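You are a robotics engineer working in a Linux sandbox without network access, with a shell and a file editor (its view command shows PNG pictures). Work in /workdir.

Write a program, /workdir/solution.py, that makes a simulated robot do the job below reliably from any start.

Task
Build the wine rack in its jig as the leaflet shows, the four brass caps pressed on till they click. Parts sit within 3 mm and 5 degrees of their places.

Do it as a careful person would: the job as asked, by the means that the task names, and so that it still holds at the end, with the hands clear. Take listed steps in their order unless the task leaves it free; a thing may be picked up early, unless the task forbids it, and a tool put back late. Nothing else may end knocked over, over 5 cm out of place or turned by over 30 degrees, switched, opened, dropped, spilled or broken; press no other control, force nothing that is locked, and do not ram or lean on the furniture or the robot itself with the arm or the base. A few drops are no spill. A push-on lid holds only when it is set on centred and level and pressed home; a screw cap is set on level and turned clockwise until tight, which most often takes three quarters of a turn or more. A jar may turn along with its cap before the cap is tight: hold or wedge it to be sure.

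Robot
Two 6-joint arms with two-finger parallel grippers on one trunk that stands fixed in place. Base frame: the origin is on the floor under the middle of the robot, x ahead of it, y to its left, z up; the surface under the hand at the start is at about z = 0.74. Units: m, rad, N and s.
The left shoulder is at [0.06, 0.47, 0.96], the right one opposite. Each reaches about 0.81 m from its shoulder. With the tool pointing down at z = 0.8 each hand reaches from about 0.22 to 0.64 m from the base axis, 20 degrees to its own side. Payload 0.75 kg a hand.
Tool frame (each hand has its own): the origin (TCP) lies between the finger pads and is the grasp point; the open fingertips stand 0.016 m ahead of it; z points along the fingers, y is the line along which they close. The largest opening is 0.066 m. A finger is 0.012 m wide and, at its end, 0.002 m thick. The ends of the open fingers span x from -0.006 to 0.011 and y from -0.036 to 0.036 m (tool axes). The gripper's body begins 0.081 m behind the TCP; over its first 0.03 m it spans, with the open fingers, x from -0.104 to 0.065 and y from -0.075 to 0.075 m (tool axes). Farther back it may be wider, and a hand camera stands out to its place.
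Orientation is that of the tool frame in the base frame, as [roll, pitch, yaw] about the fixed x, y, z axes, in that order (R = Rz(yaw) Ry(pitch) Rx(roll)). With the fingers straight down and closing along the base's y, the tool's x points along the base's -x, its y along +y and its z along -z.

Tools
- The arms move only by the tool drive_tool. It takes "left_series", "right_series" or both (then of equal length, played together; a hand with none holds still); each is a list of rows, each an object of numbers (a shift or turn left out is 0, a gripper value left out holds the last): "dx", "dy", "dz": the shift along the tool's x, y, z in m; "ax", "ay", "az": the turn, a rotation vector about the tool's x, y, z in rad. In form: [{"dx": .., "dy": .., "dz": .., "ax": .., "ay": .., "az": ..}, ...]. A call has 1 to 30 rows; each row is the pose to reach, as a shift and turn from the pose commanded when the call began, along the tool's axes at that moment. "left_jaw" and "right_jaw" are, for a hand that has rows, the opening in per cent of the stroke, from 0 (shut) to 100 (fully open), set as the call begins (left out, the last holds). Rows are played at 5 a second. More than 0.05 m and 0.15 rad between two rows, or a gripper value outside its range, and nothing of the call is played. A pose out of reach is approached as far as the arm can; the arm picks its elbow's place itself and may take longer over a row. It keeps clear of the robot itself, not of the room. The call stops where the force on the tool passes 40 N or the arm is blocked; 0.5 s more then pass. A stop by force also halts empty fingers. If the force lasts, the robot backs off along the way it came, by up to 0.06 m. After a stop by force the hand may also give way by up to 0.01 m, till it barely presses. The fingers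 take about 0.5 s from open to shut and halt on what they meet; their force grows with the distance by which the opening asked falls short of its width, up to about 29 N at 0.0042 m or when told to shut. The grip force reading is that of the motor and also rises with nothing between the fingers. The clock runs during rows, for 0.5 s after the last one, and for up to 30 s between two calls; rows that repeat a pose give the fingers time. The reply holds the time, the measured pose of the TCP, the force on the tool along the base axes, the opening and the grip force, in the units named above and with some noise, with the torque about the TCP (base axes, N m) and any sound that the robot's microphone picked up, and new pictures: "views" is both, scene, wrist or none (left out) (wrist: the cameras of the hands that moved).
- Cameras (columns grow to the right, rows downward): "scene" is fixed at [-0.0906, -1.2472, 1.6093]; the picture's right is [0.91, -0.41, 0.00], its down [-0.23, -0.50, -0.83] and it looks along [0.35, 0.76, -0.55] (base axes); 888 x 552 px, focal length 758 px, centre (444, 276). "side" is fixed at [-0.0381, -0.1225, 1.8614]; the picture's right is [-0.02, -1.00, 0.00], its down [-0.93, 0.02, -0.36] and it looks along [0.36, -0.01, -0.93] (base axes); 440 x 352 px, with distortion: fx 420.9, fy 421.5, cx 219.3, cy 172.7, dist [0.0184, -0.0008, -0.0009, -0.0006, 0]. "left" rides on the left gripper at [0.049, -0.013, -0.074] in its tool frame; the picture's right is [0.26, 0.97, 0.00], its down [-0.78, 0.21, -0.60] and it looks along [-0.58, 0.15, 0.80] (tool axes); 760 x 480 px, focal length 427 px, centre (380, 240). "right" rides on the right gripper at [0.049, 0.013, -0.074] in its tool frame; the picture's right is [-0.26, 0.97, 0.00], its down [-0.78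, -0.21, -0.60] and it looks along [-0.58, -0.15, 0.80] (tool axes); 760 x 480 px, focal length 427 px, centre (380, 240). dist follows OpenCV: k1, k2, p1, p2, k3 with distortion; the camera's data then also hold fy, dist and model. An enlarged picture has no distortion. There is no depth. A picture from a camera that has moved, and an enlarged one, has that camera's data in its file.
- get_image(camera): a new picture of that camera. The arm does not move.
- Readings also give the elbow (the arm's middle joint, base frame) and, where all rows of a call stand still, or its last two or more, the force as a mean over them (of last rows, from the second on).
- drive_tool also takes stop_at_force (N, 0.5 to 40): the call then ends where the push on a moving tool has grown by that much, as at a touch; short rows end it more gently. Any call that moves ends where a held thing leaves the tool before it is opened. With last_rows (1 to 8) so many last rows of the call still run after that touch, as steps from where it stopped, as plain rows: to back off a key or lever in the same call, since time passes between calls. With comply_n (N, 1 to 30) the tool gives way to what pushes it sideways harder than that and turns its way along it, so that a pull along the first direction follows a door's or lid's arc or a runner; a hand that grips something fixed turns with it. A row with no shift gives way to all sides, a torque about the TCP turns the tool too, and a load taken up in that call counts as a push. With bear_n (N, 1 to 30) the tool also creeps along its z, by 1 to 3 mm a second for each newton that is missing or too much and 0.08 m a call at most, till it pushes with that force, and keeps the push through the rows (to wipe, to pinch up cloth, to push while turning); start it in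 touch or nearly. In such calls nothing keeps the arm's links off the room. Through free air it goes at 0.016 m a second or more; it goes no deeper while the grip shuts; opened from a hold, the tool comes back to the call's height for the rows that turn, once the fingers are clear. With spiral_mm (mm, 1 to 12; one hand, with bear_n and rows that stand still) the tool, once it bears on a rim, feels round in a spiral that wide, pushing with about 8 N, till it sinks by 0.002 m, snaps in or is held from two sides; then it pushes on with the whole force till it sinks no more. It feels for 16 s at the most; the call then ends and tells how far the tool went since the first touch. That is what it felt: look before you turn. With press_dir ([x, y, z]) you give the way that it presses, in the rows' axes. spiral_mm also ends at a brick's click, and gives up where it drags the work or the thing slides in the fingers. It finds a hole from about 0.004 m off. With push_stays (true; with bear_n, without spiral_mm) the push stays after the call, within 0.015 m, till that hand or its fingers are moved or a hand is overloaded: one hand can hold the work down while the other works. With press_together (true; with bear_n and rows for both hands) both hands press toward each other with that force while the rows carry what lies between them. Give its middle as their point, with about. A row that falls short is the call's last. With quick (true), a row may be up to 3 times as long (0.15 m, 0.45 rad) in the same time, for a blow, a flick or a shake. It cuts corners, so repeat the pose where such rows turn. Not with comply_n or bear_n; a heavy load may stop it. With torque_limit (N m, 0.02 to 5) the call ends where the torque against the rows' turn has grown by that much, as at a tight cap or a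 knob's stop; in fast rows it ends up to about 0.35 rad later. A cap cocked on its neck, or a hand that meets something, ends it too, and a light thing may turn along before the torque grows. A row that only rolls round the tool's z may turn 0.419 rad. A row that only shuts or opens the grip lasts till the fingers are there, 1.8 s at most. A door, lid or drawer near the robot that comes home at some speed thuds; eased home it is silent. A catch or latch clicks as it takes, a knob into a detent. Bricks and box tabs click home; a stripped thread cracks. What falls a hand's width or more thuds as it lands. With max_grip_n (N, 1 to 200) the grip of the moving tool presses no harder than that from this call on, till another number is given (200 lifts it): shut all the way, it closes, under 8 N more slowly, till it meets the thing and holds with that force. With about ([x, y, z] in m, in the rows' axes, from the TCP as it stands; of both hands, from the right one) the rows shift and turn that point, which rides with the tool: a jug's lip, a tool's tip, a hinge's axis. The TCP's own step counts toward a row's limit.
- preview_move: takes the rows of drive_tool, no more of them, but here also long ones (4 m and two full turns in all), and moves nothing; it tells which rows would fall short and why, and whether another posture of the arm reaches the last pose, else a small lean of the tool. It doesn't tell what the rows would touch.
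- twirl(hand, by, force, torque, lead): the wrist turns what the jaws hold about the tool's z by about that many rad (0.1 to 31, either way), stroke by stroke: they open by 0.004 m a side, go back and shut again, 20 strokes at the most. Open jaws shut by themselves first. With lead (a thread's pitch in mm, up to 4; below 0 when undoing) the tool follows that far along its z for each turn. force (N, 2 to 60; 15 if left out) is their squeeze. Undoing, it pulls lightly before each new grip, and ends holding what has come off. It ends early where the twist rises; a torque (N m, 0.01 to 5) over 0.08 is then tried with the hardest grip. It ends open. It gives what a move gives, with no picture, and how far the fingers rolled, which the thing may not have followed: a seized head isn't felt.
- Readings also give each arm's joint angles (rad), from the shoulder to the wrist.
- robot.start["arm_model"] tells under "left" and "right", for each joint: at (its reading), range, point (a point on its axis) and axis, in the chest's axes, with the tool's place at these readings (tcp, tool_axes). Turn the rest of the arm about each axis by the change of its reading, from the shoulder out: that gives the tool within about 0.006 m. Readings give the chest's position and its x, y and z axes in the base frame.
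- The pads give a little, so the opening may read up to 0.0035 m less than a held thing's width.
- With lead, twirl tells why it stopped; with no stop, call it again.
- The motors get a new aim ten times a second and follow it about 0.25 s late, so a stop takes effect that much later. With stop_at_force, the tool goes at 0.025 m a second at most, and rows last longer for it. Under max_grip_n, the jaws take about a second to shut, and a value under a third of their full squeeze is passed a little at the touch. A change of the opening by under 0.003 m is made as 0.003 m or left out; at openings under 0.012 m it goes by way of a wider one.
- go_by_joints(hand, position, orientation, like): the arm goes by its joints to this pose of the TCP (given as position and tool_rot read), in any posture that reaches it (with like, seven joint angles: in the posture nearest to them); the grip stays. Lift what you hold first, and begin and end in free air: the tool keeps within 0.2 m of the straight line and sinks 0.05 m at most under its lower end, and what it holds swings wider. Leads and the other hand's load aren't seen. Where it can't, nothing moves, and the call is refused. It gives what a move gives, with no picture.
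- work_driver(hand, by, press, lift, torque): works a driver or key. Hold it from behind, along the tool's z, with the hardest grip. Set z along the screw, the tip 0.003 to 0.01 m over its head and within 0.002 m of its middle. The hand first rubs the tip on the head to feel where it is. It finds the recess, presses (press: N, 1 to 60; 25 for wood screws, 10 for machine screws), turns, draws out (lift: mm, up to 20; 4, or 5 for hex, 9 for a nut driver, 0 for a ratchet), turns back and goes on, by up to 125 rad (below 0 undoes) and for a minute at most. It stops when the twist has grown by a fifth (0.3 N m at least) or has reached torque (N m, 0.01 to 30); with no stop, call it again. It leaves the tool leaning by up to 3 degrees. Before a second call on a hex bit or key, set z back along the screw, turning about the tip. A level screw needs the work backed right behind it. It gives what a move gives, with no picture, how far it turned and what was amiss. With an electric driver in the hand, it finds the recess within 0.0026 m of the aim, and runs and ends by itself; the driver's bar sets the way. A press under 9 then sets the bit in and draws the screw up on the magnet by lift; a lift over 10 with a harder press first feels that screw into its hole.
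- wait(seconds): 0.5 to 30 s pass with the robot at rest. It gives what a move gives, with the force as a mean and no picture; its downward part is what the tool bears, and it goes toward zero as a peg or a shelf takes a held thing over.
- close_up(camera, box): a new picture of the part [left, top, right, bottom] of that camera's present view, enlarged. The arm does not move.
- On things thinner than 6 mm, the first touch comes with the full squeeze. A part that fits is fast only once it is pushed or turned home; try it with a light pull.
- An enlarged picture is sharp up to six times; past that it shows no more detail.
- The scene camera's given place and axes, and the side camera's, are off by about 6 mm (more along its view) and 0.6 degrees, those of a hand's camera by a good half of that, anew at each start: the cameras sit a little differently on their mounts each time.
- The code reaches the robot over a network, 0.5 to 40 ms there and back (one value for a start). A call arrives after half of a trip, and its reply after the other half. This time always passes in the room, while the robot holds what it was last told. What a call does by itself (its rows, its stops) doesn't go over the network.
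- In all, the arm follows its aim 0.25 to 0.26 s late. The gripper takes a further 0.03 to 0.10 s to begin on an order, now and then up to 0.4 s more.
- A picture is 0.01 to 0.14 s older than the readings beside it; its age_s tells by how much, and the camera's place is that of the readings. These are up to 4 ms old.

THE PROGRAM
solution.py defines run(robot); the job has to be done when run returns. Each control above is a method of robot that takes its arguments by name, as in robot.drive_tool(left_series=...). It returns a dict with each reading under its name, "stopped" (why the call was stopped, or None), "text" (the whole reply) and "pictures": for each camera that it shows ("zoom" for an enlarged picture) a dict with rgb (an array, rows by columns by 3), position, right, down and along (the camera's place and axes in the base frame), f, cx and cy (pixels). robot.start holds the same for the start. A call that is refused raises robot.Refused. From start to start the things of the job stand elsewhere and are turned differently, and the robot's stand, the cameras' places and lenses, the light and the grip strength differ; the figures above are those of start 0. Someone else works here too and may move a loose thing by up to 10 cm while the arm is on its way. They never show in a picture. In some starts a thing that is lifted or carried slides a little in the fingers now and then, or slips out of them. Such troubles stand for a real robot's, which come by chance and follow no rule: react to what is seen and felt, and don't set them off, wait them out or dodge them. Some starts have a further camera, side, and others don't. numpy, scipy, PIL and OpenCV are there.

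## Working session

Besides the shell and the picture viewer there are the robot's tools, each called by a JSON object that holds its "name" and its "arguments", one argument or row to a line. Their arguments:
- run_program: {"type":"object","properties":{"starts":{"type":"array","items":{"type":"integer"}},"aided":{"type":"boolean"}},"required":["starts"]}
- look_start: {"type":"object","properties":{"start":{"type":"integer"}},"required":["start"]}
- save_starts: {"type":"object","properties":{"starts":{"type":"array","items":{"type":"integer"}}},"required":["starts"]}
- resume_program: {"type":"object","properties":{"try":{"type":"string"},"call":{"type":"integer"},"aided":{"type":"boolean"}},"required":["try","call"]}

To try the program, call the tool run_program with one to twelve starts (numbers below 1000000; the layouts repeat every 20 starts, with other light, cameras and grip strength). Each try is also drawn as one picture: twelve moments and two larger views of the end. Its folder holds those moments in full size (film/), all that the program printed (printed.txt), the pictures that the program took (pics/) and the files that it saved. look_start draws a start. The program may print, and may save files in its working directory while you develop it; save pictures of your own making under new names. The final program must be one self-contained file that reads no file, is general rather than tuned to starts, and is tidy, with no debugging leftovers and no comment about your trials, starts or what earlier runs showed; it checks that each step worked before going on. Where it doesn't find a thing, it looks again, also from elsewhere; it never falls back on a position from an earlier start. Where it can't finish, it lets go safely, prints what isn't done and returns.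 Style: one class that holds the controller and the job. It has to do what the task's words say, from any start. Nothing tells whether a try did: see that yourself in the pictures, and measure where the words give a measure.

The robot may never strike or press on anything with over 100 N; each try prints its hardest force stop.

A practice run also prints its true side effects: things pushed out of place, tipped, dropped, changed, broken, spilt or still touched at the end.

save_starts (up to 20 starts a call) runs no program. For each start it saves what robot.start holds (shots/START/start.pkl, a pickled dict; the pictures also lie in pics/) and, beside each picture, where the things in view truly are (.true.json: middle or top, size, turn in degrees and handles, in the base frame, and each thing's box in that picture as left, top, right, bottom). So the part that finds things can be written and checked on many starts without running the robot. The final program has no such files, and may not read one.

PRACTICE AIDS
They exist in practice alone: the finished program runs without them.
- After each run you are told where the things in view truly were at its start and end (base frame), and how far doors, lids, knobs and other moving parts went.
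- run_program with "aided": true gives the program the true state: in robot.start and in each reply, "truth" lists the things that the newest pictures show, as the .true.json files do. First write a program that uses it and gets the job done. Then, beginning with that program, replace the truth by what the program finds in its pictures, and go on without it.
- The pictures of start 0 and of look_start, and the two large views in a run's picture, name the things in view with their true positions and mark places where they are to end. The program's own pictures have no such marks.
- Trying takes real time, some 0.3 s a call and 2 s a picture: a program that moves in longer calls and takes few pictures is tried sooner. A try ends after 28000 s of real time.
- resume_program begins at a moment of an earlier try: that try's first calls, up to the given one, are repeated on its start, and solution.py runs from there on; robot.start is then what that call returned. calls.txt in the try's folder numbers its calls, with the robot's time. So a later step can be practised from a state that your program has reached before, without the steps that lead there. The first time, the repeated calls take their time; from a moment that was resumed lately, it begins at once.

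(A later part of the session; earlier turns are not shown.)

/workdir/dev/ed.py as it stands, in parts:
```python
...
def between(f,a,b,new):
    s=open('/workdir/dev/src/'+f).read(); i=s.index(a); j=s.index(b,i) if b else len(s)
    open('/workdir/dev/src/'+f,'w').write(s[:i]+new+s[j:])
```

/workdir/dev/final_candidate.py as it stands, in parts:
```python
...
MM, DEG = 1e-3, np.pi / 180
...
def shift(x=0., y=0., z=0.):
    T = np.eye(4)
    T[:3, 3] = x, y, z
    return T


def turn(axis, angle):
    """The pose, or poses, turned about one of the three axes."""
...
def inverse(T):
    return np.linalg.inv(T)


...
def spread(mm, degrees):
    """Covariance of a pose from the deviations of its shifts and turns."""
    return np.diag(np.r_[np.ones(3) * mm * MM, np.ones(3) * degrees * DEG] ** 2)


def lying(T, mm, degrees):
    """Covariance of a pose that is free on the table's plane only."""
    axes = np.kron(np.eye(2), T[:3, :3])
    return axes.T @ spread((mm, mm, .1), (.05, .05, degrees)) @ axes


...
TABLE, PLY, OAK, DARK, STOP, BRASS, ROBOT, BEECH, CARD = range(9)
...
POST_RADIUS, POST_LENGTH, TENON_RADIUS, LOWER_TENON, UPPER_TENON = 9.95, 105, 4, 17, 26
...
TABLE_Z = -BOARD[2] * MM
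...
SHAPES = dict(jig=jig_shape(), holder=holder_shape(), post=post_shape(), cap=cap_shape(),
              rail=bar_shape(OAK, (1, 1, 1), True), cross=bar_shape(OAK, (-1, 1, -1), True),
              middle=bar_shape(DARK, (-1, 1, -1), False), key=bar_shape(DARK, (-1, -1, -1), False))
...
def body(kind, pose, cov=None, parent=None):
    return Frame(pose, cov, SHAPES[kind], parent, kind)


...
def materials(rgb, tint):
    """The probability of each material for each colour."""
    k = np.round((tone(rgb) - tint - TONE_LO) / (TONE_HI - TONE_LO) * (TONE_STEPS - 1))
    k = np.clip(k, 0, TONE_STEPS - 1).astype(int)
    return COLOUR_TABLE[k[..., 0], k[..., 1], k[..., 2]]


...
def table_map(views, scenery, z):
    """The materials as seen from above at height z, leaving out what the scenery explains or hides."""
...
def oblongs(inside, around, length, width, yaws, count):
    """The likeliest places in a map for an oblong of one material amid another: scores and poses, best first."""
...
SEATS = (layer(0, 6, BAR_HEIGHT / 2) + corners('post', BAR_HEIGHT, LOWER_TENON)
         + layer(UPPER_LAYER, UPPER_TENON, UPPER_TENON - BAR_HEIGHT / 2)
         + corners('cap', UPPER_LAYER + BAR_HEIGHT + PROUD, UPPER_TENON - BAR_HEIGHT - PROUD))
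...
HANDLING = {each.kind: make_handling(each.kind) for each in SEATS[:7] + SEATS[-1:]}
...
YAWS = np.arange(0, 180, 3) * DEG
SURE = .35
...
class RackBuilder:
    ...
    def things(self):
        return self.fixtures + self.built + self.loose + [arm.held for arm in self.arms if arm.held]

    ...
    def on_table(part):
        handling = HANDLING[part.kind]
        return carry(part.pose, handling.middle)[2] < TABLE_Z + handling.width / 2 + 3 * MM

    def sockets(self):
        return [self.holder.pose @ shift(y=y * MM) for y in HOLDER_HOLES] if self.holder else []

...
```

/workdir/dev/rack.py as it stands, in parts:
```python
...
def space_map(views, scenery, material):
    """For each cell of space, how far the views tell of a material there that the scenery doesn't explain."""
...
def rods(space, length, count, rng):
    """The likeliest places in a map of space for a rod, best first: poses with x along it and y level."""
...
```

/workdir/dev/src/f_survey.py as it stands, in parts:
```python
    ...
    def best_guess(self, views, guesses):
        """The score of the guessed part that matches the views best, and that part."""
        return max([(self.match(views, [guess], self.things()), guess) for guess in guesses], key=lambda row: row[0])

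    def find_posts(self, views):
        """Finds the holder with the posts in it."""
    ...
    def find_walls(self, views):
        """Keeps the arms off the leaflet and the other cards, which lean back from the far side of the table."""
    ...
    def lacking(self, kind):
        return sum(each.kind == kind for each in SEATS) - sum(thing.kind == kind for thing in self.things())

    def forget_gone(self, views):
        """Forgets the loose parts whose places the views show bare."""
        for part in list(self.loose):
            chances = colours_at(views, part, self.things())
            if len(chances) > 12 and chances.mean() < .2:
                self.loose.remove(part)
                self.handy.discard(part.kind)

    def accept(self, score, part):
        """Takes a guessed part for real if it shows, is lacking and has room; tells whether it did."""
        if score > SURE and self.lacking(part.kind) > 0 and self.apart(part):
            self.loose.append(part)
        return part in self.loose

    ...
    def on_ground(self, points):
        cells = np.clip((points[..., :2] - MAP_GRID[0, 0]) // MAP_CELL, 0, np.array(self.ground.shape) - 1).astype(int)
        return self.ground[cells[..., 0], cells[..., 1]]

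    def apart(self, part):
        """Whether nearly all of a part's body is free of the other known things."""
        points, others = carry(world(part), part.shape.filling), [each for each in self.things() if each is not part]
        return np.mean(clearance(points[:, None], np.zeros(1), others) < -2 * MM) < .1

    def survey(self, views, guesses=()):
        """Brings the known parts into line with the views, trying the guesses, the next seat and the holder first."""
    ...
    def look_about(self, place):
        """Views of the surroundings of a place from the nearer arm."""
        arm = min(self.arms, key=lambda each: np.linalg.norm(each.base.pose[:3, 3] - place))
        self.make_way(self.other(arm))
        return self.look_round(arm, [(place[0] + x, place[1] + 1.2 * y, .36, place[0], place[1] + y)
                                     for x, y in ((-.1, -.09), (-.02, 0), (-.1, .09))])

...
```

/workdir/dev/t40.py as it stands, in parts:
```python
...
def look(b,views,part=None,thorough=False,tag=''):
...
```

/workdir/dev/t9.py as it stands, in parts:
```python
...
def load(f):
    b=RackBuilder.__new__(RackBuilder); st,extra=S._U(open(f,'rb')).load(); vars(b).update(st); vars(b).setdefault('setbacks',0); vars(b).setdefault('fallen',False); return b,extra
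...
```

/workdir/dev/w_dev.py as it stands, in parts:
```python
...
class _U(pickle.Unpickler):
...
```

```bash
cd /workdir/dev; cat src/h_work.py src/z_end.py
```

```text
    # ------------------------------------------------------------ taking a part

    def take(self, move):
        """Picks a part up; tells whether the hand holds it."""
        arm, part, handling = move.arm, move.part, HANDLING[move.part.kind]
        marks, grasp = carry(part.pose, part.shape.marks), part.pose @ move.grip
        stages = np.array([grasp @ shift(z=-handling.back), grasp, lifted(part.kind, grasp)])
        if not self.travel(arm, self.joints_for(arm, stages)[0], handling.opening):
            return False
        view = self.picture(arm)
        if part.kind == 'cap' and self.fallen and self.on_table(part):
            self.observe([view])
            reconsider(view, part, self.things(), shift(*carry(part.pose, handling.middle)[:2]) @ CAP_RESTS)
        if not (self.observe([view], part) and self.apart(part)):
            return self.lose(part)
        if part.kind in BARS and self.on_table(part):
            reconsider(view, part, self.things(), [part.pose @ shift(k * 6 * MM) for k in range(-17, 18)])
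        if self.seated(part) or np.linalg.norm(carry(part.pose, part.shape.marks) - marks, axis=1).max() > 5 * MM:
            self.handy.discard(part.kind)
            return False
        grasp = part.pose @ move.grip
        if self.settle(arm, grasp @ shift(z=-handling.back / 2), 2 * MM, 2) and self.settle(arm, grasp, 1.2 * MM, 4):
            self.set_jaws(arm, 0)
            if self.grips(arm, part):
                return self.lift(arm, part, move.grip)
            self.set_jaws(arm, handling.opening)
        self.withdraw(arm, handling)
        return False

    @staticmethod
    def grips(arm, part):
        return -4.5 * MM < arm.width - HANDLING[part.kind].width < 3 * MM

    def lift(self, arm, part, grip):
        """Raises the gripped part, which squares itself between the pads; tells whether it stays in the hand."""
        pose = inverse(world(arm.jaws)) @ part.pose
        closing = pose[:3, :3] @ (grip[:3, 1].round() if part.kind in BARS else unit(grip[:3, 1] * [1, 1, 0]))
        part.pose = PAD @ step_pose(np.r_[0, 0, 0, np.cross(closing, [0, 1, 0])]) @ inverse(PAD) @ pose
        part.pose[1, 3] = 0
        self.loose.remove(part)
        part.parent, arm.held, arm.grip.pose, arm.grip.cov = arm.grip, part, shift(), TAKEN
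        self.drive(arm, self.line(arm, lifted(part.kind, world(arm.jaws))))
        if self.grips(arm, part) and not self.observe([self.picture(arm)], part):
            arm.grip.cov = TAKEN + SLIDE
        return self.grips(arm, part)

    def withdraw(self, arm, handling):
        self.drive(arm, self.line(arm, world(arm.jaws) @ shift(z=-handling.back)))

    # ------------------------------------------------------------ putting it in its place

    def place_for(self, target):
        """A seat's pose, shifted and turned to suit the parts below it as they were seen."""
        marks = carry(target.pose, SHAPES[target.kind].marks)
        below = np.concatenate([carry(part.pose, part.shape.marks) for part in self.built[::-1]] + [np.ones((1, 3))])
        distance = np.linalg.norm(marks[:, None] + [0, 0, target.depth] - below, axis=2)
        meets = distance.min(1) < 25 * MM
        if not meets.any():
            return target.pose
        levers = marks[meets] - marks[meets].mean(0)
        offsets = (below[distance.argmin(1)] - marks)[meets] * [1, 1, 0]
        yaw = np.cross(levers, offsets)[:, 2].sum() / ((levers ** 2).sum() + 1e-6)
        return shift(*offsets.mean(0)) @ target.pose @ turn(2, yaw)

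    def post_watcher(self, arm, marks, postures):
        """Takes an arm to where it sees the marks, clear of the other arm in these postures; tells whether it is."""
        worker, focus, crowd = self.other(arm), marks.mean(0), []
        for q in postures:
            frames, jaws = self.true_links(worker, q), self.jaws_at(worker, q)
            poses = [jaws @ part.pose for part in worker.fingers + [worker.palm]] + [frames[3], frames[1]]
            crowd.append([Frame(pose, shape=part.shape) for pose, part in zip(poses, self.parts_of(worker))])
        toward = np.arctan2(*(arm.base.pose[:3, 3] - focus)[1::-1])
        eyes = [focus + carry(turn(2, toward + side * DEG) @ turn(1, -rise * DEG), [distance, 0, 0])
                for side in range(-60, 61, 20) for rise in (30, 42, 55) for distance in (.24, .29, .34)]
        q = np.r_[[arm.q], self.viewpoints(arm, eyes, focus, 17 * DEG)]
        q = q[self.room(arm, q, arm.width, sum(crowd, []), enough=.05) > .035]
        cameras = self.true_links(arm, q)[6] @ arm.camera.pose
        local = carry(inverse(cameras), marks)
        pixels = local[..., :2] / local[..., 2:] * arm.lens.f + arm.lens.centre
        bare = cast(Record(**vars(arm.lens), blinds=arm.fingers), pixels.reshape(-1, 2) + [0, 30], [])[2] < 0
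        framed = ((pixels > 40) & (pixels < arm.lens.size - 40)).all(2) & bare.reshape(pixels.shape[:2])
        sights = cameras[:, None, :3, 3] - marks
        rays = marks[:, None] + unit(sights)[:, :, None] * np.arange(.03, .2, .01)[:, None]
        shut = [part for part in self.built if part.kind == 'post'] + crowd[1]
        free = clearance(rays.reshape(-1, *rays.shape[2:]), np.zeros(rays.shape[2]), shut).reshape(framed.shape)
        cost = (2 * (1 - framed * np.clip(free / .01, 0, 1)).mean(1) + 5 * np.linalg.norm(sights, axis=2).mean(1)
                + np.abs(unit(sights)[..., 2] - .6).mean(1) + strain(q) / 2 + .03 * np.abs(q - arm.q).sum(1)
                - .3 * (q == arm.q).all(1))
        return any((goal == arm.q).all() or self.travel(arm, [goal]) for goal in q[np.argsort(cost)[:4]])

    def inspect(self, arm, part, watcher, thorough=False):
        """Looks at a part from the working hand and, enlarged, from the watching one; tells whether it shows."""
        views = [self.picture(arm)]
        if watcher:
            marks = carry(world(part), box(part.shape.lo, part.shape.hi))
            pixels = project(watcher.lens, marks)[0]
            zoom = np.clip((watcher.lens.size / (np.ptp(pixels, axis=0) + 100)).min(), 1, 2.2)
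            views.append(self.picture(watcher, (pixels.min(0) + pixels.max(0)) / 2, zoom))
        return self.observe(views, part, thorough)

    def put(self, arm, target):
        """Carries the held part to its place and sets it in; tells whether it is there."""
        part, handling, probe, self.clicked = arm.held, HANDLING[target.kind], PROBES[0], False
        stances = target.pose @ handling.turns @ inverse(arm.grip.pose @ part.pose)
        turned = handling.turns[self.stance_costs(arm, handling, stances, self.obstacles(), 8).argmin()]

        def goal(height):
            return shift(*probe, height) @ self.place_for(target) @ turned @ inverse(arm.grip.pose @ part.pose)

        arrival = target.depth + (40 if part.kind in BARS else 25) * MM
        stages = np.array([goal(arrival), goal(target.depth), goal(0), goal(0) @ shift(z=-handling.back)])
        postures = np.clip(self.joints_for(arm, stages)[0], JOINT_LO, JOINT_HI)
        if not self.travel(arm, postures):
            return False
        marks = carry(shift(z=target.depth) @ target.pose, part.shape.marks)
        seen = not target.depth and self.inspect(arm, part, None)
        watcher = self.other(arm) if not seen and self.post_watcher(self.other(arm), marks, postures) else None
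        if not target.depth:
            if not seen:
                self.inspect(arm, part, watcher)
            return self.set_down(arm, goal, watcher) and self.release(arm, target, watcher)
        for probe in PROBES:
            if not (self.hover(arm, goal, target, watcher) and self.inspect(arm, part, watcher)):
                return False
            if self.enter(arm, goal, target, watcher) and self.lower(arm, goal, watcher):
                return self.release(arm, target, watcher)
            rise = self.miss(arm, goal(target.depth + 15 * MM))[:, 2].max()
            self.drive(arm, self.line(arm, shift(z=max(rise, 0)) @ world(arm.jaws)))
        return False

    def set_down(self, arm, goal, watcher):
        """Lowers the held part onto the table; tells whether it is down."""
        self.settle(arm, goal(6 * MM), 1.5 * MM, 2)
        self.inspect(arm, arm.held, watcher)
        self.settle(arm, goal(0), 1.2 * MM, 2)
        return self.miss(arm, goal(0))[:, 2].max() > -4 * MM and self.grips(arm, arm.held)

    def hover(self, arm, goal, target, watcher):
        """Brings the held part level just over its seat, unless it has slid so far that the hand would not fit."""
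        if not (self.grips(arm, arm.held) and self.inspect(arm, arm.held, watcher)):
            return False
        if self.room(arm, self.joints_for(arm, goal(0)[None])[0], arm.width, self.obstacles())[0] < -2.5 * MM:
            return False
        if np.ptp(self.miss(arm, goal(0))[:, 2]) > 6 * MM:
            self.settle(arm, goal(target.depth + 15 * MM), 2 * MM, 2)
        self.settle(arm, goal(target.depth + 6 * MM), 1.5 * MM, 2)
        return self.grips(arm, arm.held)

    def enter(self, arm, goal, target, watcher):
        """Dips the held part lightly into its seat, anew from above where it meets a rim; tells whether it is in."""
        entry, aside = target.depth - 5 * MM, np.zeros(2)
        for _ in range(5):
            over, down = [shift(*aside) @ goal(height) for height in (target.depth + 3 * MM, entry)]
            self.drive(arm, np.r_[self.line(arm, over), self.line(arm, down, 3 * MM, over)])
            miss = self.miss(arm, goal(entry))
            if -miss[:, 2].mean() < 2.7 * MM:
                return self.reached(arm, goal, entry, watcher)
            aside += np.clip(.7 * miss.mean(0)[:2], -2 * MM, 2 * MM)
        return False

    def reached(self, arm, goal, height, watcher):
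        """Whether the pictures show both ends of the held part down at a height over its seat."""
        return self.inspect(arm, arm.held, watcher, True) and -self.miss(arm, goal(height))[:, 2].min() < 2.7 * MM

    def lower(self, arm, goal, watcher):
        """Lets the held part down from the mouth of its seat; tells whether it is home."""
        for _ in range(3):
            if -self.miss(arm, goal(0))[:, 2].min() < 1.5 * MM:
                return True
            self.drive(arm, self.line(arm, goal(-1 * MM), 5 * MM))
            if self.reached(arm, goal, 0, watcher):
                return True
        return False

    def release(self, arm, target, watcher):
        """Lets go of the held part, draws back and presses a cap home; tells whether the part is in its place."""
        part, handling = arm.held, HANDLING[target.kind]
        part.pose, part.cov, part.parent, arm.held = world(part), spread(1.5, 1), None, None
        self.loose.append(part)
        self.set_jaws(arm, handling.opening)
        self.withdraw(arm, handling)
        seen = self.inspect(arm, part, watcher, True)
        if target is not SEATS[len(self.built)]:
            tipped = part.kind in BARS and target.pose[2, 2] < .99
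            return self.rest(part) if seen and not tipped else self.lose(part)
        if part.kind == 'cap':
            if not (self.clicked or self.press(arm, part)):
                return self.lose(part)
            part.pose = self.place_for(target) @ shift(z=-PROUD * MM)
            return self.adopt(part, part.pose)
        return self.seated(part) if seen else self.lose(part)

    def rest(self, part):
        """Makes a part that was set on the table lie on it exactly; tells whether it is there or in the holder."""
        if self.on_table(part):
            upright, middle = part.pose[2, 2] > .7, carry(part.pose, HANDLING[part.kind].middle)
            yaw = np.arctan2(*part.pose[1::-1, 0 if upright else 2])
            part.pose = shift(*middle[:2]) @ turn(2, yaw) @ laid(part.shape, turn(1, 0 if upright else 90 * DEG))
            part.cov = lying(part.pose, 1.5, .5)
        return not self.astray(part)

    def seated(self, part):
        """Whether a loose wooden part lies in the next seat, which makes it one of the rack."""
        target = SEATS[len(self.built)]
        poses = target.pose @ HANDLING[target.kind].turns
        pose = poses[np.abs(poses - part.pose).sum((1, 2)).argmin()]
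        off = np.abs(carry(part.pose, part.shape.marks) - carry(pose, part.shape.marks)).max()
        return part.kind == target.kind != 'cap' and off < 3.5 * MM and self.adopt(part, pose)

    def adopt(self, part, pose):
        self.loose.remove(part)
        self.built.append(part)
        self.seats[part], part.cov = Frame(pose), SEATED
        return True

    def press(self, arm, cap):
        """Presses a cap home with the shut fingertips; tells whether it clicked."""
        start = world(arm.jaws)
        tip = FINGERTIP[carry(start, FINGERTIP)[:, 2].argmin()]
        self.set_jaws(arm, 0)
        for _ in range(3):
            goal = shift(*carry(cap.pose, [0, 0, CAP_HEIGHT * MM]) - carry(start, tip)) @ start
            over = shift(z=6 * MM) @ goal
            if self.settle(arm, over, 1.2 * MM, 4):
                self.drive(arm, self.line(arm, shift(z=-1 * MM) @ goal, 3 * MM))
                self.push(arm, goal, tip)
            self.drive(arm, np.r_[self.line(arm, over), self.line(arm, start, start=over)])
            if self.clicked or not self.observe([self.picture(arm)], cap):
                break
        return self.clicked

    def push(self, arm, goal, tip):
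        """Bears straight down with a fingertip, harder and harder, till there is a click or the tip strays."""
        slack = np.zeros(6)
        for force in range(3, 28, 3):
            miss = carry(goal, tip) - carry(world(arm.jaws), tip)
            if self.clicked or np.hypot(*miss[:2]) > 6 * MM or miss[2] > 10 * MM:
                break
            q = self.joints_for(arm, shift(z=-miss[2]) @ goal)[0]
            frames, lead = links(q), leads(q) + arm.leads
            give = -force * rises(frames, carry(frames[6], tip)) / STIFFNESS
            slack += .7 * (q - arm.q)
            aim = q + slack + give + lead.mean(0) + np.tanh(give / .004) * (lead[1] - lead[0]) / 2
            if self.play(arm, [aim] * 3)['stopped']:
                break

    def lose(self, part):
        """Gives a part up for lost, keeping in mind where it was last."""
        self.lost.append(body(part.kind, world(part), spread(4, 2)))
        self.fallen |= self.astray(self.lost[-1])
        self.handy.discard(part.kind)
        self.loose = [each for each in self.loose if each is not part]
        for arm in self.arms:
            arm.held = None if arm.held is part else arm.held
        return False

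    def set_aside(self, arm):
        """Puts the held part down where it can be taken again: a post in the holder, else on the table."""
        part, handling, obstacles = arm.held, HANDLING[arm.held.kind], self.obstacles()
        sockets = [T for T in self.sockets() if part.kind == 'post' and self.apart(body('post', T))]
        for spots, depth in ((np.array(sockets), LOWER_TENON * MM), (self.free_spots(part, obstacles), 0)):
            if not (len(spots) and arm.held):
                continue
            stances = spots[:, None] @ handling.turns @ inverse(arm.grip.pose @ part.pose)
            costs = np.linalg.norm(spots[:, :3, 3] - world(part)[:3, 3], axis=1)
            best = np.argsort(costs + self.stance_costs(arm, handling, stances, ()).min(1))[:60]
            costs = costs[best] + self.stance_costs(arm, handling, stances[best], obstacles, 4).min(1)
            for spot in spots[best[np.argsort(costs)[:np.isfinite(costs).sum()]]][:3]:
                if arm.held and self.grips(arm, part):
                    self.put(arm, Record(kind=part.kind, pose=spot, depth=depth))

    def let_go(self, arm):
        """Lowers the held part till it or the hand is about to touch something, and opens the hand."""
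        part, start = arm.held, world(arm.jaws)
        path = self.line(arm, shift(z=-start[2, 3]) @ start, 3 * MM)
        free = np.cumprod(self.room(arm, path, arm.width, self.obstacles(), part) > 0).sum()
        if free:
            self.drive(arm, path[:free][::-3][::-1])
        self.lose(part)
        self.set_jaws(arm, HANDLING[part.kind].opening)
        self.drive(arm, self.line(arm, shift(z=.03) @ start))

    def free_hands(self):
        for arm in self.arms:
            if arm.held and self.grips(arm, arm.held):
                self.set_aside(arm)
            if arm.held and self.grips(arm, arm.held):
                self.let_go(arm)
            if arm.held:
                self.lose(arm.held)

    # ------------------------------------------------------------ the job

    def step(self):
        """Makes the next move; tells whether it worked."""
        move = self.plan()
        return move is not None and self.take(move) and self.put(move.arm, move.target)

    def build(self):
        """Fills the seats in the leaflet's order, looking over the table anew when setbacks add up."""
        for _ in range(MOST_MOVES):
            done = len(self.built)
            if done == len(SEATS) or self.setbacks > MOST_SETBACKS:
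                break
            self.seek(everywhere=self.setbacks % 3 == 2)
            worked = any(map(self.seated, self.loose)) or self.step()
            self.free_hands()
            self.setbacks = 0 if len(self.built) > done else self.setbacks + (not worked)

    def run(self):
        try:
            self.find_jig()
            self.build()
        except (RuntimeError, ValueError, self.robot.Refused) as error:
            print('Stopped:', error)
        self.free_hands()
        for arm in self.arms:
            self.make_way(arm)
        missing = ', '.join(each.kind for each in SEATS[len(self.built):])
        print(f'Not done. Still to be fitted: {missing}.' if missing else 'The rack is built; all caps have clicked.')


def run(robot):
    RackBuilder(robot).run()
```

```bash
cd /workdir/runs/036_start101; ls | head -80; grep -n -E "DROP|LOSE|survey|PLAN|take|release|ASIDE|LETGO|EXC|END" dbg.txt | cut -c1-220 | tail -80
```

```text
all.pkl
calls.txt
dbg.txt
drives.pkl
film
film.png
o0008.jpg
o0013.jpg
o0016.jpg
o0019.jpg
o0022.jpg
o0025.jpg
o0028.jpg
o0031.jpg
o0037.jpg
o0040.jpg
o0043.jpg
o0046.jpg
o0049.jpg
o0052.jpg
o0055.jpg
o0059.jpg
o0064.jpg
o0067.jpg
o0069.jpg
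o0073.jpg
o0077.jpg
o0083.jpg
o0087.jpg
o0089.jpg
o0093.jpg
o0096.jpg
o0101.jpg
o0113.jpg
o0116.jpg
o0119.jpg
o0123.jpg
o0128.jpg
o0133.jpg
o0141.jpg
o0144.jpg
o0147.jpg
o0151.jpg
o0154.jpg
o0159.jpg
o0168.jpg
o0172.jpg
o0175.jpg
o0178.jpg
o0182.jpg
o0186.jpg
o0191.jpg
o0201.jpg
o0204.jpg
o0207.jpg
o0210.jpg
o0215.jpg
o0219.jpg
o0222.jpg
o0226.jpg
o0231.jpg
o0234.jpg
o0237.jpg
o0240.jpg
o0243.jpg
o0246.jpg
o0249.jpg
o0255.jpg
o0258.jpg
o0261.jpg
o0264.jpg
o0267.jpg
o0270.jpg
o0273.jpg
o0276.jpg
o0279.jpg
o0282.jpg
o0286.jpg
o0293.jpg
o0301.jpg
109:207 382 PLAN 3 cross right cost 2.0 tilt -63 roll -57 at [-20.0,-7.0,0.0] from [-32.6,-259.0,19.1] to [-160.0,-172.0,4.5] 8.4s
114:215 423  take True width 17.0
120:226 439  LOSE cross [-160.1,-172.2,4.5]
121:226 439  release False [-0.1,-0.2,-0.0]
139:282 525 survey [] []
140:282 525 PLAN 3 cross right cost 0.0 tilt 12 roll 0 at [-20.0,0.0,-0.1] from [18.5,-338.8,0.5] to [0.0,-104.0,9.0] 4.2s
145:293 561  take True width 19.0
157:314 587  release True [0.6,0.1,-0.0]
158:314 587 PLAN 4 middle right cost 0.0 tilt 6 roll 0 at [20.0,0.0,-0.5] from [90.0,-274.5,-0.1] to [0.0,0.0,9.0] 2.5s
163:323 604  take True width 19.0
175:348 640  release True [0.9,-0.3,0.1]
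176:348 640 PLAN 5 key right cost 0.5 tilt -6 roll 0 at [34.0,-0.0,-0.5] from [184.8,-354.1,-0.2] to [0.0,0.0,9.0] 2.0s
181:358 662  take True width 19.0
194:385 705  release True [-1.2,-0.6,-0.0]
195:385 705 PLAN 6 post right cost 1.1 tilt 60 roll 0 at [0.0,0.0,93.8] from [181.5,75.1,13.8] to [-104.0,-104.0,18.0] 11.3s
200:401 746  take True width 18.6
201:403 749 DROP post [74.5,48.2,59.9]
203:405 752  LOSE post [74.2,48.6,60.3]
207:416 772 survey [] []
208:416 772 PLAN 6 post right cost 2.3 tilt -66 roll 0 at [-0.0,0.0,93.6] from [25.8,29.4,10.1] to [-104.0,-104.0,18.0] 15.0s
213:426 818  take True width 18.6
225:447 846  release True [-0.4,-0.6,0.8]
226:447 846 PLAN 7 post left cost 1.0 tilt 60 roll 0 at [0.0,0.0,93.8] from [183.1,124.9,13.7] to [-104.0,104.0,18.0] 8.6s
231:461 886  take True width 18.6
243:483 923  release True [-0.6,-0.9,0.6]
244:483 923 PLAN 8 post right cost 0.5 tilt 48 roll 0 at [0.0,0.0,65.1] from [182.5,25.3,13.7] to [104.0,-104.0,18.0] 2.3s
249:494 946  take True width 18.6
261:516 983  release True [-0.3,-0.3,0.7]
262:516 983 PLAN 9 post left cost 0.5 tilt 48 roll 0 at [0.0,0.0,65.1] from [183.1,174.4,13.9] to [104.0,104.0,18.0] 1.1s
267:525 1000  take True width 18.6
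279:545 1024  release True [0.2,-1.4,1.0]
280:545 1024 PLAN 10 rail right cost 0.2 tilt 36 roll 0 at [-20.0,0.0,1.0] from [-68.1,-349.9,0.3] to [104.0,0.0,132.0] 2.1s
285:554 1041  take True width 19.0
297:578 1075  release True [-0.2,-0.8,0.3]
298:578 1075 PLAN 11 rail left cost 0.1 tilt 24 roll 0 at [-20.0,0.0,0.6] from [-150.6,246.2,0.2] to [-104.0,0.0,132.0] 1.0s
303:589 1096  take True width 19.0
315:610 1131  release True [0.2,-1.0,0.3]
316:610 1131 PLAN 12 cross left cost 0.1 tilt 24 roll 0 at [20.0,0.0,0.6] from [22.8,287.4,0.5] to [0.0,104.0,132.0] 2.0s
321:618 1148  take True width 19.0
333:641 1185  release True [0.1,-0.8,-0.0]
334:641 1185 PLAN 13 cross right cost 0.1 tilt 6 roll 0 at [-20.0,0.0,-0.5] from [-150.8,-172.3,-0.0] to [0.0,-104.0,132.0] 0.8s
339:649 1199  take True width 19.0
340:651 1204 DROP cross [-93.2,-138.0,196.3]
343:653 1207  LOSE cross [-93.1,-138.2,196.3]
347:665 1225 survey [] []
348:665 1225 PLAN 13 cross right cost 2.2 tilt -174 roll -0 at [20.0,0.0,-7.5] from [-5.8,-212.3,1.0] to [-160.0,-460.0,4.5] 15.3s
350:671 1268  take False width 30.1
365:720 1347 survey [] []
366:720 1347 PLAN 13 cross right cost 2.1 tilt 180 roll -0 at [20.0,0.0,-7.0] from [-13.3,-209.3,1.3] to [-160.0,-172.0,4.5] 15.5s
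368:724 1372  LOSE cross [-13.3,-209.3,1.3]
369:724 1372  take False width 30.1
373:734 1390 survey [] []
374:734 1390 PLAN 13 cross right cost 2.2 tilt 180 roll 0 at [20.0,-0.0,-7.0] from [-9.8,-209.6,1.0] to [-160.0,-172.0,4.5] 16.0s
376:738 1422  LOSE cross [-9.8,-209.6,1.0]
377:738 1422  take False width 30.1
381:748 1439 survey [] []
382:748 1439 PLAN 13 cross right cost 2.2 tilt -174 roll -0 at [20.0,0.0,-7.5] from [-9.2,-210.0,1.0] to [-112.0,-484.0,4.5] 14.9s
387:761 1486  take True width 19.2
393:772 1502  LOSE cross [-110.5,-482.5,8.7]
394:772 1502  release False [1.5,1.5,4.2]
412:828 1585 survey [] []
413:828 1585 PLAN 13 cross right cost 2.9 tilt -6 roll 57 at [-20.0,-7.5,0.0] from [-127.6,-485.6,5.0] to [-160.0,-268.0,4.5] 16.8s
417:837 1620  take False width 30.1
418:837 1620 PLAN 13 cross right cost 2.7 tilt -57 roll -57 at [-20.0,-7.5,0.0] from [-128.0,-487.5,5.9] to [-160.0,-268.0,4.5] 15.9s
420:841 1644  take False width 30.1
421:841 1644 PLAN 13 cross right cost 2.8 tilt -51 roll -57 at [-74.0,-12.9,0.0] from [-120.3,-475.6,6.2] to [-160.0,-268.0,4.5] 18.0s
425:849 1674  take False width 30.1
440:896 1745 survey [] []
441:896 1745 PLAN 13 cross right cost 2.7 tilt -51 roll -57 at [-74.0,-12.9,0.0] from [-118.6,-484.0,6.5] to [-160.0,-196.0,4.5] 16.2s
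445:905 1778  take False width 30.1
446:905 1778 PLAN 13 cross right cost 2.7 tilt -51 roll -57 at [-74.0,-12.9,0.0] from [-120.5,-482.3,6.5] to [-160.0,-268.0,4.5] 19.3s
450:913 1808  take False width 30.1
451:913 1808 PLAN 13 cross right cost 2.8 tilt -12 roll 57 at [-20.0,-7.9,0.0] from [-120.8,-479.7,7.1] to [-160.0,-268.0,4.5] 16.6s
455:922 1841  take False width 30.1
470:969 1910 survey [] []
471:969 1910 PLAN 13 cross right cost 2.5 tilt -57 roll -57 at [-74.0,-12.5,0.0] from [-113.3,-484.1,6.9] to [-160.0,-196.0,4.5] 15.3s
475:979 1949  take False width 30.1
476:979 1949 PLAN 13 cross right cost 2.6 tilt -57 roll -57 at [-48.0,-7.5,0.0] from [-113.7,-480.8,7.2] to [-160.0,-196.0,4.5] 14.7s
480:987 1974  take False width 30.1
481:990 1981 END built 13 cpu 595
```

```bash
cd /workdir/runs/036_start101; sed -n '/^343 /,/^421 /p' dbg.txt | cut -c1-220; ls o03[4-9]* o04[0-2]* views* 
```

```text
o0341.jpg
o0344.jpg
o0348.jpg
o0352.jpg
o0358.jpg
o0370.jpg
o0375.jpg
o0378.jpg
o0381.jpg
o0385.jpg
o0392.jpg
o0401.jpg
o0408.jpg
o0413.jpg
o0416.jpg
o0420.jpg
o0426.jpg
views207.pkl
views282.pkl
views416.pkl
views665.pkl
views720.pkl
views734.pkl
views748.pkl
views828.pkl
views896.pkl
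views969.pkl
```

```bash
cd /workdir/runs/036_start101; sed -n '340,421p' dbg.txt | cut -c1-200; ls o06[5-9]* o07* o08[0-5]* | tr '\n' ' '; cat /workdir/dev/om.py
```

```text
651 1204 DROP cross [-93.2,-138.0,196.3]
652 1205    HEARD thud
653 1207   travel failed right [ 0.08 -0.34  0.49 -0.11 -0.17 -0.91]
653 1207  LOSE cross [-93.1,-138.2,196.3]
659 1217   obs True r 0.2mm 0.03d  0.5s
662 1222   obs True r 0.5mm 0.09d  0.3s
665 1225   obs True r 0.3mm 0.11d  0.4s
665 1225 survey [] []
665 1225 PLAN 13 cross right cost 2.2 tilt -174 roll -0 at [20.0,0.0,-7.5] from [-5.8,-212.3,1.0] to [-160.0,-460.0,4.5] 15.3s
671 1268   obs True r 0.3mm 0.05d part [-1.6,-6.3,-0.0] [0.0, 0.0, -2.8]  [sup 0.48 part 81,87/226 fill 0.97] 0.3s
671 1268  take False width 30.1
677 1280   obs True l 0.5mm 0.15d  0.4s
680 1285   obs True l 0.4mm 0.12d  0.3s
683 1288   obs True l 0.1mm 0.08d  0.3s
686 1292   obs True l 0.3mm 0.14d  0.4s
689 1296   obs True l 0.0mm 0.06d  0.3s
692 1300   obs True l 0.0mm 0.09d  0.3s
697 1312   obs True l 0.1mm 0.23d  0.4s
702 1323   obs True r 0.4mm 0.08d  0.6s
705 1328   obs True r 0.2mm 0.03d  0.3s
708 1332   obs True r 0.2mm 0.11d  0.2s
711 1336   obs True r 0.2mm 0.04d  0.2s
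714 1340   obs False r 0.0mm 0.00d  0.1s
717 1343   obs True r 0.2mm 0.07d  0.2s
720 1347   obs True r 0.4mm 0.09d  0.2s
720 1347 survey [] []
720 1347 PLAN 13 cross right cost 2.1 tilt 180 roll -0 at [20.0,0.0,-7.0] from [-13.3,-209.3,1.3] to [-160.0,-172.0,4.5] 15.5s
724 1372   obs False r 0.0mm 0.00d part [0.0,-0.0,0.0] [-0.0, -0.0, 0.0]  [sup 0.53 part 47,67/162 fill 0.94] [sup 0.53 part 49,70/160 fill 0.95] [sup 0.51 part 37,43/157 fill 0.94] [sup 0.51 part 38,
724 1372  LOSE cross [-13.3,-209.3,1.3]
724 1372  take False width 30.1
727 1378   obs True r 0.3mm 0.06d  0.5s
731 1386   obs True r 0.3mm 0.05d  0.5s
734 1390   obs True r 0.3mm 0.07d  0.4s
734 1390 survey [] []
734 1390 PLAN 13 cross right cost 2.2 tilt 180 roll 0 at [20.0,-0.0,-7.0] from [-9.8,-209.6,1.0] to [-160.0,-172.0,4.5] 16.0s
738 1422   obs False r 0.0mm 0.00d part [0.0,0.0,0.0] [0.0, 0.0, 0.0]  [sup 0.56 part 45,51/133 fill 0.94] [sup 0.56 part 37,46/120 fill 0.94] [sup 0.54 part 29,32/123 fill 0.94] [sup 0.56 part 43,48/
738 1422  LOSE cross [-9.8,-209.6,1.0]
738 1422  take False width 30.1
741 1429   obs True r 0.2mm 0.09d  0.3s
745 1436   obs True r 0.1mm 0.06d  0.3s
748 1439   obs True r 0.1mm 0.09d  0.4s
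748 1439 survey [] []
748 1439 PLAN 13 cross right cost 2.2 tilt -174 roll -0 at [20.0,0.0,-7.5] from [-9.2,-210.0,1.0] to [-112.0,-484.0,4.5] 14.9s
753 1476   obs True r 0.1mm 0.08d part [-1.1,-1.6,-0.0] [0.0, 0.0, -1.0]  [sup 0.49 part 87,101/223 fill 0.97] 0.2s
754 1478   settle True 1 [[0.2,-0.2,0.4],[0.2,-0.2,0.4]]
758 1483   settle True 4 [[0.2,0.3,-0.0],[0.2,0.3,-0.0]]
761 1486   obs True r 0.2mm 0.06d part [1.4,1.0,-15.8] [-0.1, 6.5, 0.4]  [sup 0.50 part 52,76/150 fill 0.86] [sup 0.62 part 101,143/149 fill 0.85] 0.4s
761 1486  take True width 19.2
764 1493   obs True r 0.0mm 0.00d part [-0.2,-0.0,-0.2] [0.1, 0.2, -0.0]  [sup 0.56 part 83,146/148 fill 0.15] 0.1s
766 1496   settle True 2 [[-1.1,0.2,0.2],[-0.6,0.2,0.0]]
767 1496   obs True r 0.0mm 0.00d part [-0.0,-0.1,0.3] [0.1, -0.1, -0.1]  [sup 0.54 part 80,143/149 fill 0.14] 0.1s
769 1498   settle True 2 [[-2.1,0.2,-4.3],[-1.8,0.2,-3.6]]
772 1502   obs True r 0.1mm 0.03d part [1.7,-0.5,0.2] [2.0, -0.7, -1.2]  [sup 0.58 part 109,139/188 fill 0.59] 0.3s
772 1502  LOSE cross [-110.5,-482.5,8.7]
772 1502  release False [1.5,1.5,4.2]
777 1512   obs True l 0.5mm 0.27d  0.3s
780 1517   obs True l 0.6mm 0.27d  0.1s
783 1520   obs True l 0.2mm 0.09d  0.1s
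786 1524   obs True l 0.2mm 0.13d  0.1s
789 1528   obs True l 0.1mm 0.04d  0.1s
792 1531   obs True l 0.5mm 0.22d  0.2s
795 1536   obs True l 1.3mm 0.28d  0.3s
800 1546   obs True r 0.4mm 0.10d  0.3s
803 1550   obs True r 0.1mm 0.03d  0.2s
806 1554   obs True r 0.0mm 0.03d  0.1s
809 1558   obs True r 0.1mm 0.08d  0.2s
812 1562   obs False r 0.0mm 0.00d  0.2s
815 1565   obs True r 0.1mm 0.04d  0.1s
818 1569   obs True r 0.2mm 0.07d  0.2s
822 1576   obs False r 0.0mm 0.00d  0.1s
825 1580   obs False r 0.0mm 0.00d  0.2s
828 1585   obs True r 0.1mm 0.08d  0.1s
828 1585 survey [] []
828 1585 PLAN 13 cross right cost 2.9 tilt -6 roll 57 at [-20.0,-7.5,0.0] from [-127.6,-485.6,5.0] to [-160.0,-268.0,4.5] 16.8s
832 1612   obs True r 0.2mm 0.16d part [-1.9,-0.9,0.3] [-0.2, 0.3, 0.6]  [sup 0.56 part 79,103/150 fill 0.91] 0.4s
833 1614   settle True 1 [[-0.9,0.3,-0.7],[-0.9,0.3,-0.7]]
834 1615   settle True 1 [[-0.5,0.9,-0.8],[-0.5,0.9,-0.8]]
837 1620  take False width 30.1
837 1620 PLAN 13 cross right cost 2.7 tilt -57 roll -57 at [-20.0,-7.5,0.0] from [-128.0,-487.5,5.9] to [-160.0,-268.0,4.5] 15.9s
841 1644   obs True r 0.3mm 0.02d part [11.6,0.8,-8.1] [-0.0, -2.2, -0.2]  [sup 0.44 part 52,70/119 fill 0.93] 0.3s
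841 1644  take False width 30.1
841 1644 PLAN 13 cross right cost 2.8 tilt -51 roll -57 at [-74.0,-12.9,0.0] from [-120.3,-475.6,6.2] to [-160.0,-268.0,4.5] 18.0s
o0659.jpg o0662.jpg o0665.jpg o0671.jpg o0677.jpg o0680.jpg o0683.jpg o0686.jpg o0689.jpg o0692.jpg o0697.jpg o0702.jpg o0705.jpg o0708.jpg o0711.jpg o0714.jpg o0717.jpg o0720.jpg o0724.jpg o0727.jpg o0731.jpg o0734.jpg o0738.jpg o0741.jpg o0745.jpg o0748.jpg o0753.jpg o0761.jpg o0764.jpg o0767.jpg o0772.jpg o0777.jpg o0780.jpg o0783.jpg o0786.jpg o0789.jpg o0792.jpg o0795.jpg o0800.jpg o0803.jpg o0806.jpg o0809.jpg o0812.jpg o0815.jpg o0818.jpg o0822.jpg o0825.jpg o0828.jpg o0832.jpg o0841.jpg o0844.jpg o0855.jpg o0858.jpg import sys,cv2,numpy as np
# om.py out scale files...
out,scale=sys.argv[1],float(sys.argv[2]); tiles=[]
for f in sys.argv[3:]:
    im=cv2.imread(f)
    for k in range(0,im.shape[1],760):
        t=im[:,k:k+760].copy(); t=cv2.resize(t,(760,480)); cv2.putText(t,f.split('/')[-1],(5,20),0,.6,(0,255,255),2); tiles.append(t)
cols=2 if scale>.7 else 3
while len(tiles)%cols: tiles.append(tiles[0]*0)
im=np.vstack([np.hstack(tiles[i:i+cols]) for i in range(0,len(tiles),cols)])
cv2.imwrite(out,cv2.resize(im,None,fx=scale,fy=scale,interpolation=cv2.INTER_AREA))
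```

```bash
cd /workdir/runs/036_start101; python3 /workdir/dev/om.py /workdir/dev/m1.png .6 o0659.jpg o0665.jpg o0671.jpg o0753.jpg o0761.jpg o0772.jpg o0806.jpg o0832.jpg o0841.jpg
```

```text
(no output)
```

View /workdir/dev/m1.png

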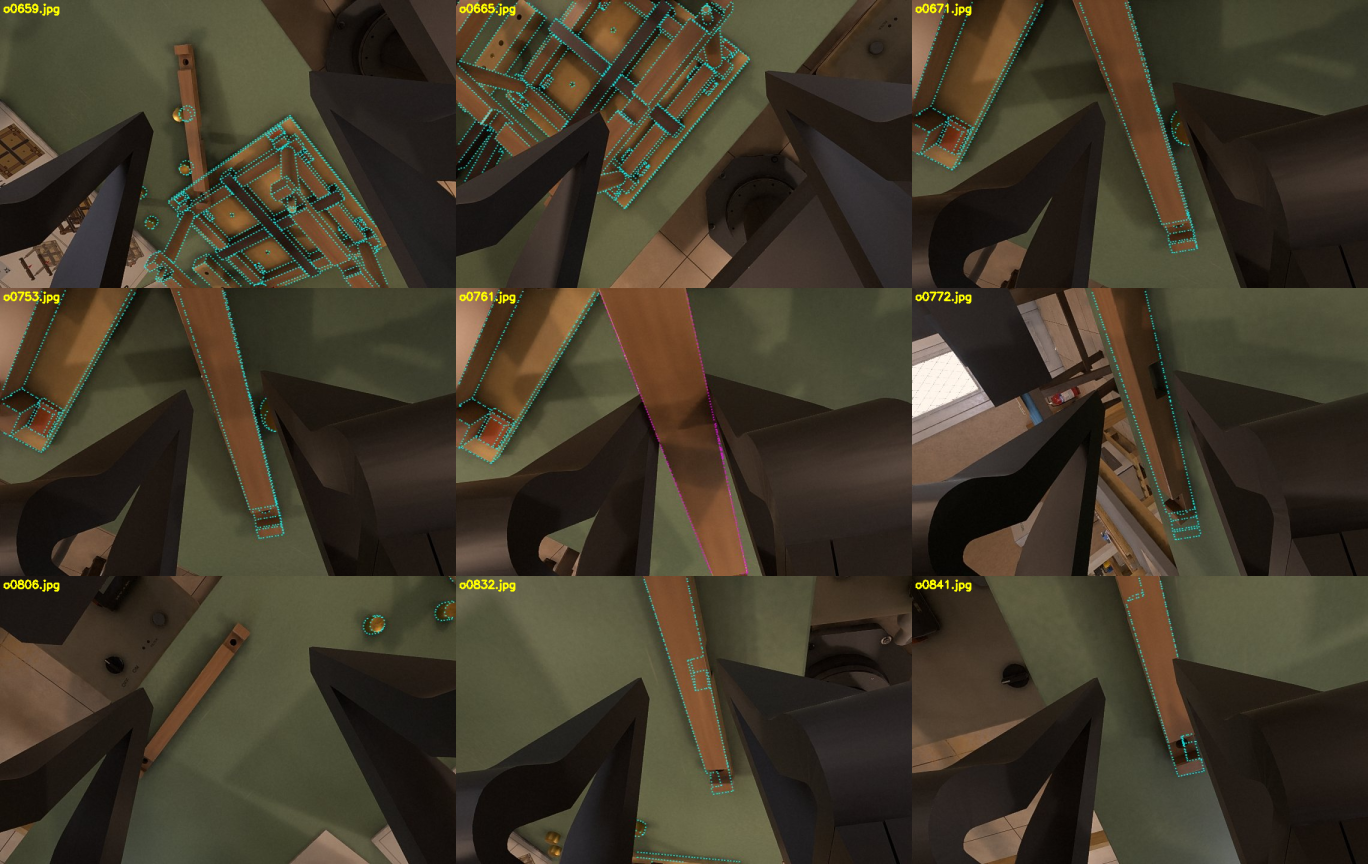

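```bash
cd /workdir/dev; cat ed.py; cat t10.py | head -40; cat t9.py | head -20; rm -rf src_036; cp -r src src_036; ls ../runs/*/views*.pkl | wc -l; ls ../runs/*/views*.pkl | sed 's/.*runs.//' | cut -d/ -f1 | uniq -c | tr '\n' ' '
```

```text
def sub(f,*pairs):
    s=open('/workdir/dev/src/'+f).read()
    for a,b in pairs:
        assert a in s,a
        s=s.replace(a,b)
    open('/workdir/dev/src/'+f,'w').write(s)
def between(f,a,b,new):
    s=open('/workdir/dev/src/'+f).read(); i=s.index(a); j=s.index(b,i) if b else len(s)
    open('/workdir/dev/src/'+f,'w').write(s[:i]+new+s[j:])
from t9 import *
def obs(run,n):
    b,(views,part,th)=load('../runs/%s/obs%d.pkl'%(run,n))
    for v in views: thaw(v)
    b.lost=getattr(b,'lost',[])
    return b,views,part,th
def thaw(v):
    v.rgb=cv2.imdecode(v.rgb,1).astype(np.float32); v.chance=materials(cv2.resize(v.rgb,None,fx=.5,fy=.5,interpolation=cv2.INTER_AREA),v.tint); return v
def raw(v,g=1): return np.clip(v.rgb[...,::-1]*g,0,255).astype(np.uint8)
import sys,pickle,time,os
sys.path.insert(0,'..')
from solution import *
import solution as S
np.set_printoptions(suppress=True,linewidth=200)
def load(f):
    b=RackBuilder.__new__(RackBuilder); st,extra=S._U(open(f,'rb')).load(); vars(b).update(st); vars(b).setdefault('setbacks',0); vars(b).setdefault('fallen',False); return b,extra
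def held_case(f):
    b,_=load(f); b.lost=[]; m=b.plan(); arm,part=m.arm,m.part
    arm.q=b.joints_for(arm,lifted(part.kind,part.pose@m.grip))[0]; arm.width=HANDLING[part.kind].width; b.pose_arm(arm)
    b.loose.remove(part); part.pose=inverse(m.grip); part.parent=arm.grip; arm.grip.pose=shift(); arm.held=part
    h=HANDLING[part.kind]; t=m.target
    st=t.pose@h.turns@m.grip; turned=h.turns[b.stance_costs(arm,h,st,b.obstacles(),8).argmin()]
    goal=b.joints_for(arm,shift(z=t.depth+.025)@t.pose@turned@m.grip)[0]
    return b,arm,goal
CASES=[('15',541),('15',593),('15',687),('5',637),('16',844),('17',549)]
if __name__=='__main__':
  for s,n in CASES:
    b,arm,goal=held_case('../runs/019_start%s/state%d.pkl'%(s,n))
    T=world(arm.jaws); print(s,n,arm.name,mm(T[:3,3]),'z',T[:3,2].round(2),'x',T[:3,0].round(2))
280
      1 019_start0       4 019_start11       4 019_start12       2 019_start13       1 019_start15       1 019_start3       5 019_start4       2 020_start18       1 020_start19       8 020_start21       2 020_start25       1 020_start31       4 020_start33       1 020_start35       1 020_start36       2 020_start37       5 021_start19       2 021_start23       4 021_start29       4 021_start33      60 021_start36       2 021_start38       8 023_start36       1 024_start19      10 024_start41       2 024_start42       3 024_start43       1 024_start44       1 026_start41       2 027_start50       4 027_start51       1 027_start54       7 027_start55       3 027_start56       1 027_start58       1 027_start59       6 027_start60       1 027_start61       1 028_start51      17 028_start60       2 029_start60       4 030_start62       6 030_start63       6 031_start100       2 031_start64       1 031_start66       2 031_start69       1 031_start76       1 032_start100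       2 033_start120       1 033_start72       1 033_start79       2 033_start83       1 033_start96       2 035_start84      10 036_start101       8 036_start102       4 036_start103       9 036_start104       6 036_start105      22 036_start106 
```

```bash
cd /workdir/dev; cat > e110.py <<'EOF'
from ed import *
between('f_survey.py','    def accept(self, score, part):','    def on_ground(self, points):','''    def guess_lying(self, views, kinds):
        """Guesses at parts that look alike and lie on the table: score, part, and whether it is worth a new look."""
        handling, tries = HANDLING[kinds[0]], []
        length, width, height = handling.size / MM
        length = POST_LENGTH if 'post' in kinds else length
        rests = handling.rests if self.fallen or 'post' in kinds else handling.rests[:1]
        chance = table_map(views, self.things() + self.keep_out, TABLE_Z + .7 * height * MM)
        unseen = ~chance.any(-1)
        inside, around = chance[..., SHAPES[kinds[0]].material] + .12 * unseen, chance[..., TABLE] + unseen
        for score, spot in oblongs(inside, around, length, width, YAWS if length > width else [0],
                                   sum(map(self.lacking, kinds)) + 3):
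            guesses = [body(kind, pose, lying(pose, 10, 2)) for kind in kinds for pose in spot @ rests]
            tries.append((*self.best_guess(views, guesses), score > .3 and self.on_ground(spot[:3, 3])))
        return tries

    def guess_leaning(self, views, kinds):
        """Such guesses at a bar or a post that has fallen onto other things."""
        handling, kinds, tries = HANDLING[kinds[0]], [kind for kind in kinds if self.lacking(kind) > 0], []
        space = space_map(views, self.things() + self.keep_out, SHAPES[kinds[0]].material)
        rests = shift(z=-TABLE_Z - handling.size[2] / 2) @ handling.rests
        for axis in rods(space, handling.size[0] / MM, 3, self.rng):
            _, rough = self.best_guess(views, [body(kinds[0], axis @ turn(0, roll * DEG) @ rests[0], spread(7, 5))
                                               for roll in (0, 20, -20, 40, -40)])
            axis = rough.pose @ inverse(rests[0])
            score, part = self.best_guess(views, [body(kind, axis @ shift(x * MM) @ rest, spread(5, 3))
                                                  for kind in kinds for x in (0, -15, 15) for rest in rests])
            tries.append((score - .1, part, score > SURE and self.apart(part)))
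        return tries

    def find_parts(self, views, kinds, guesses):
        """Takes the best guesses for the lacking parts of kinds that look alike; notes the places in doubt."""
        tries = [(self.match(views, [part], self.things()) * (not self.on_table(part)), part, False)
                 for part in guesses if part.kind in kinds]
        tries += self.guess_lying(views, kinds)
        if self.fallen and 'cap' not in kinds:
            tries += self.guess_leaning(views, kinds)
        doubts = []
        for score, part, hint in sorted(tries, key=lambda row: -row[0]):
            if score > SURE and self.lacking(part.kind) > 0 and self.apart(part):
                self.loose.append(part)
            elif hint:
                doubts.append(part)
        self.lost += doubts[:sum(map(self.lacking, kinds))]

''')
between('f_survey.py','    def survey(self, views, guesses=()):','    def look_about(self, place):','''    def survey(self, views, guesses):
        """Brings the known parts into line with the views, also trying the guesses, the next seat and the holder."""
        if self.holder is None:
            self.find_posts(views)
        if not self.ground.any():
            self.find_walls(views)
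        self.forget_gone(views)
        due = SEATS[len(self.built)]
        places = [(due.kind, due.pose)] * bool(self.built) + [('post', pose) for pose in self.sockets()]
        guesses = guesses + [body(kind, pose, spread(2, 1)) for kind, pose in places]
        for kinds in (('rail', 'cross'), ('middle', 'key'), ('cap',), ('post',)):
            if sum(map(self.lacking, kinds)) > 0:
                self.find_parts(views, kinds, guesses)

''')
EOF
python3 e110.py; cp final_candidate.py /tmp/keep.py; mkdir -p /tmp/old /tmp/new; cat src_036/[a-z]_*.py w_dev.py > /tmp/old/solution.py; cat src/[a-z]_*.py w_dev.py > /tmp/new/solution.py
cat > t46.py <<'EOF'
import sys,pickle,time,glob
sys.path.insert(0,sys.argv[1])
from solution import *
import solution as S
def thaw(v):
    v.rgb=cv2.imdecode(v.rgb,1).astype(np.float32); v.chance=materials(cv2.resize(v.rgb,None,fx=.5,fy=.5,interpolation=cv2.INTER_AREA),v.tint); return v
for f in sys.argv[2:]:
    b=RackBuilder.__new__(RackBuilder); st,views=S._U(open(f,'rb')).load(); vars(b).update(st); vars(b).setdefault('setbacks',0); vars(b).setdefault('fallen',True)
    views=[thaw(v) for v in views]; before=list(b.loose); t=time.process_time(); b.lost=[]
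    scores={}
    m=b.match
    def match(v,th,sc): r=m(v,th,sc); scores[th[0]]=r; return r
    b.match=match
    try: b.survey(views,[])
    except Exception as e: print(f,'EXC',repr(e)); continue
    def d(p): T=p.pose; return '%s %s r%.0f p%.0f s%.2f'%(p.kind,(T[:3,3]/MM).round().astype(int).tolist(),np.degrees(np.arctan2(T[2,1],T[2,2])),np.degrees(np.arcsin(T[2,0])),scores.get(p,0))
    print(f.split('runs/')[1][:-4].replace('_start','/').replace('views',''),'F' if b.fallen else '-',len(views),'|',*[d(p) for p in b.loose if p not in before],'| lack',[k for k in HANDLING if b.lacking(k)],len(b.lost),'%.0fs'%(time.process_time()-t),flush=True)
EOF
F="$(ls ../runs/03[0-5]*/views*.pkl ../runs/036_start10[1235]/views*.pkl)"; echo $F | wc -w
(OMP_NUM_THREADS=1 timeout 560 python3 t46.py /tmp/old $F > p0.out 2>&1 &) ; OMP_NUM_THREADS=1 timeout 560 python3 t46.py /tmp/new $F > p1.out 2>&1; wc -l p0.out p1.out
```

```text
60
  54 p0.out
  33 p1.out
  87 total
```

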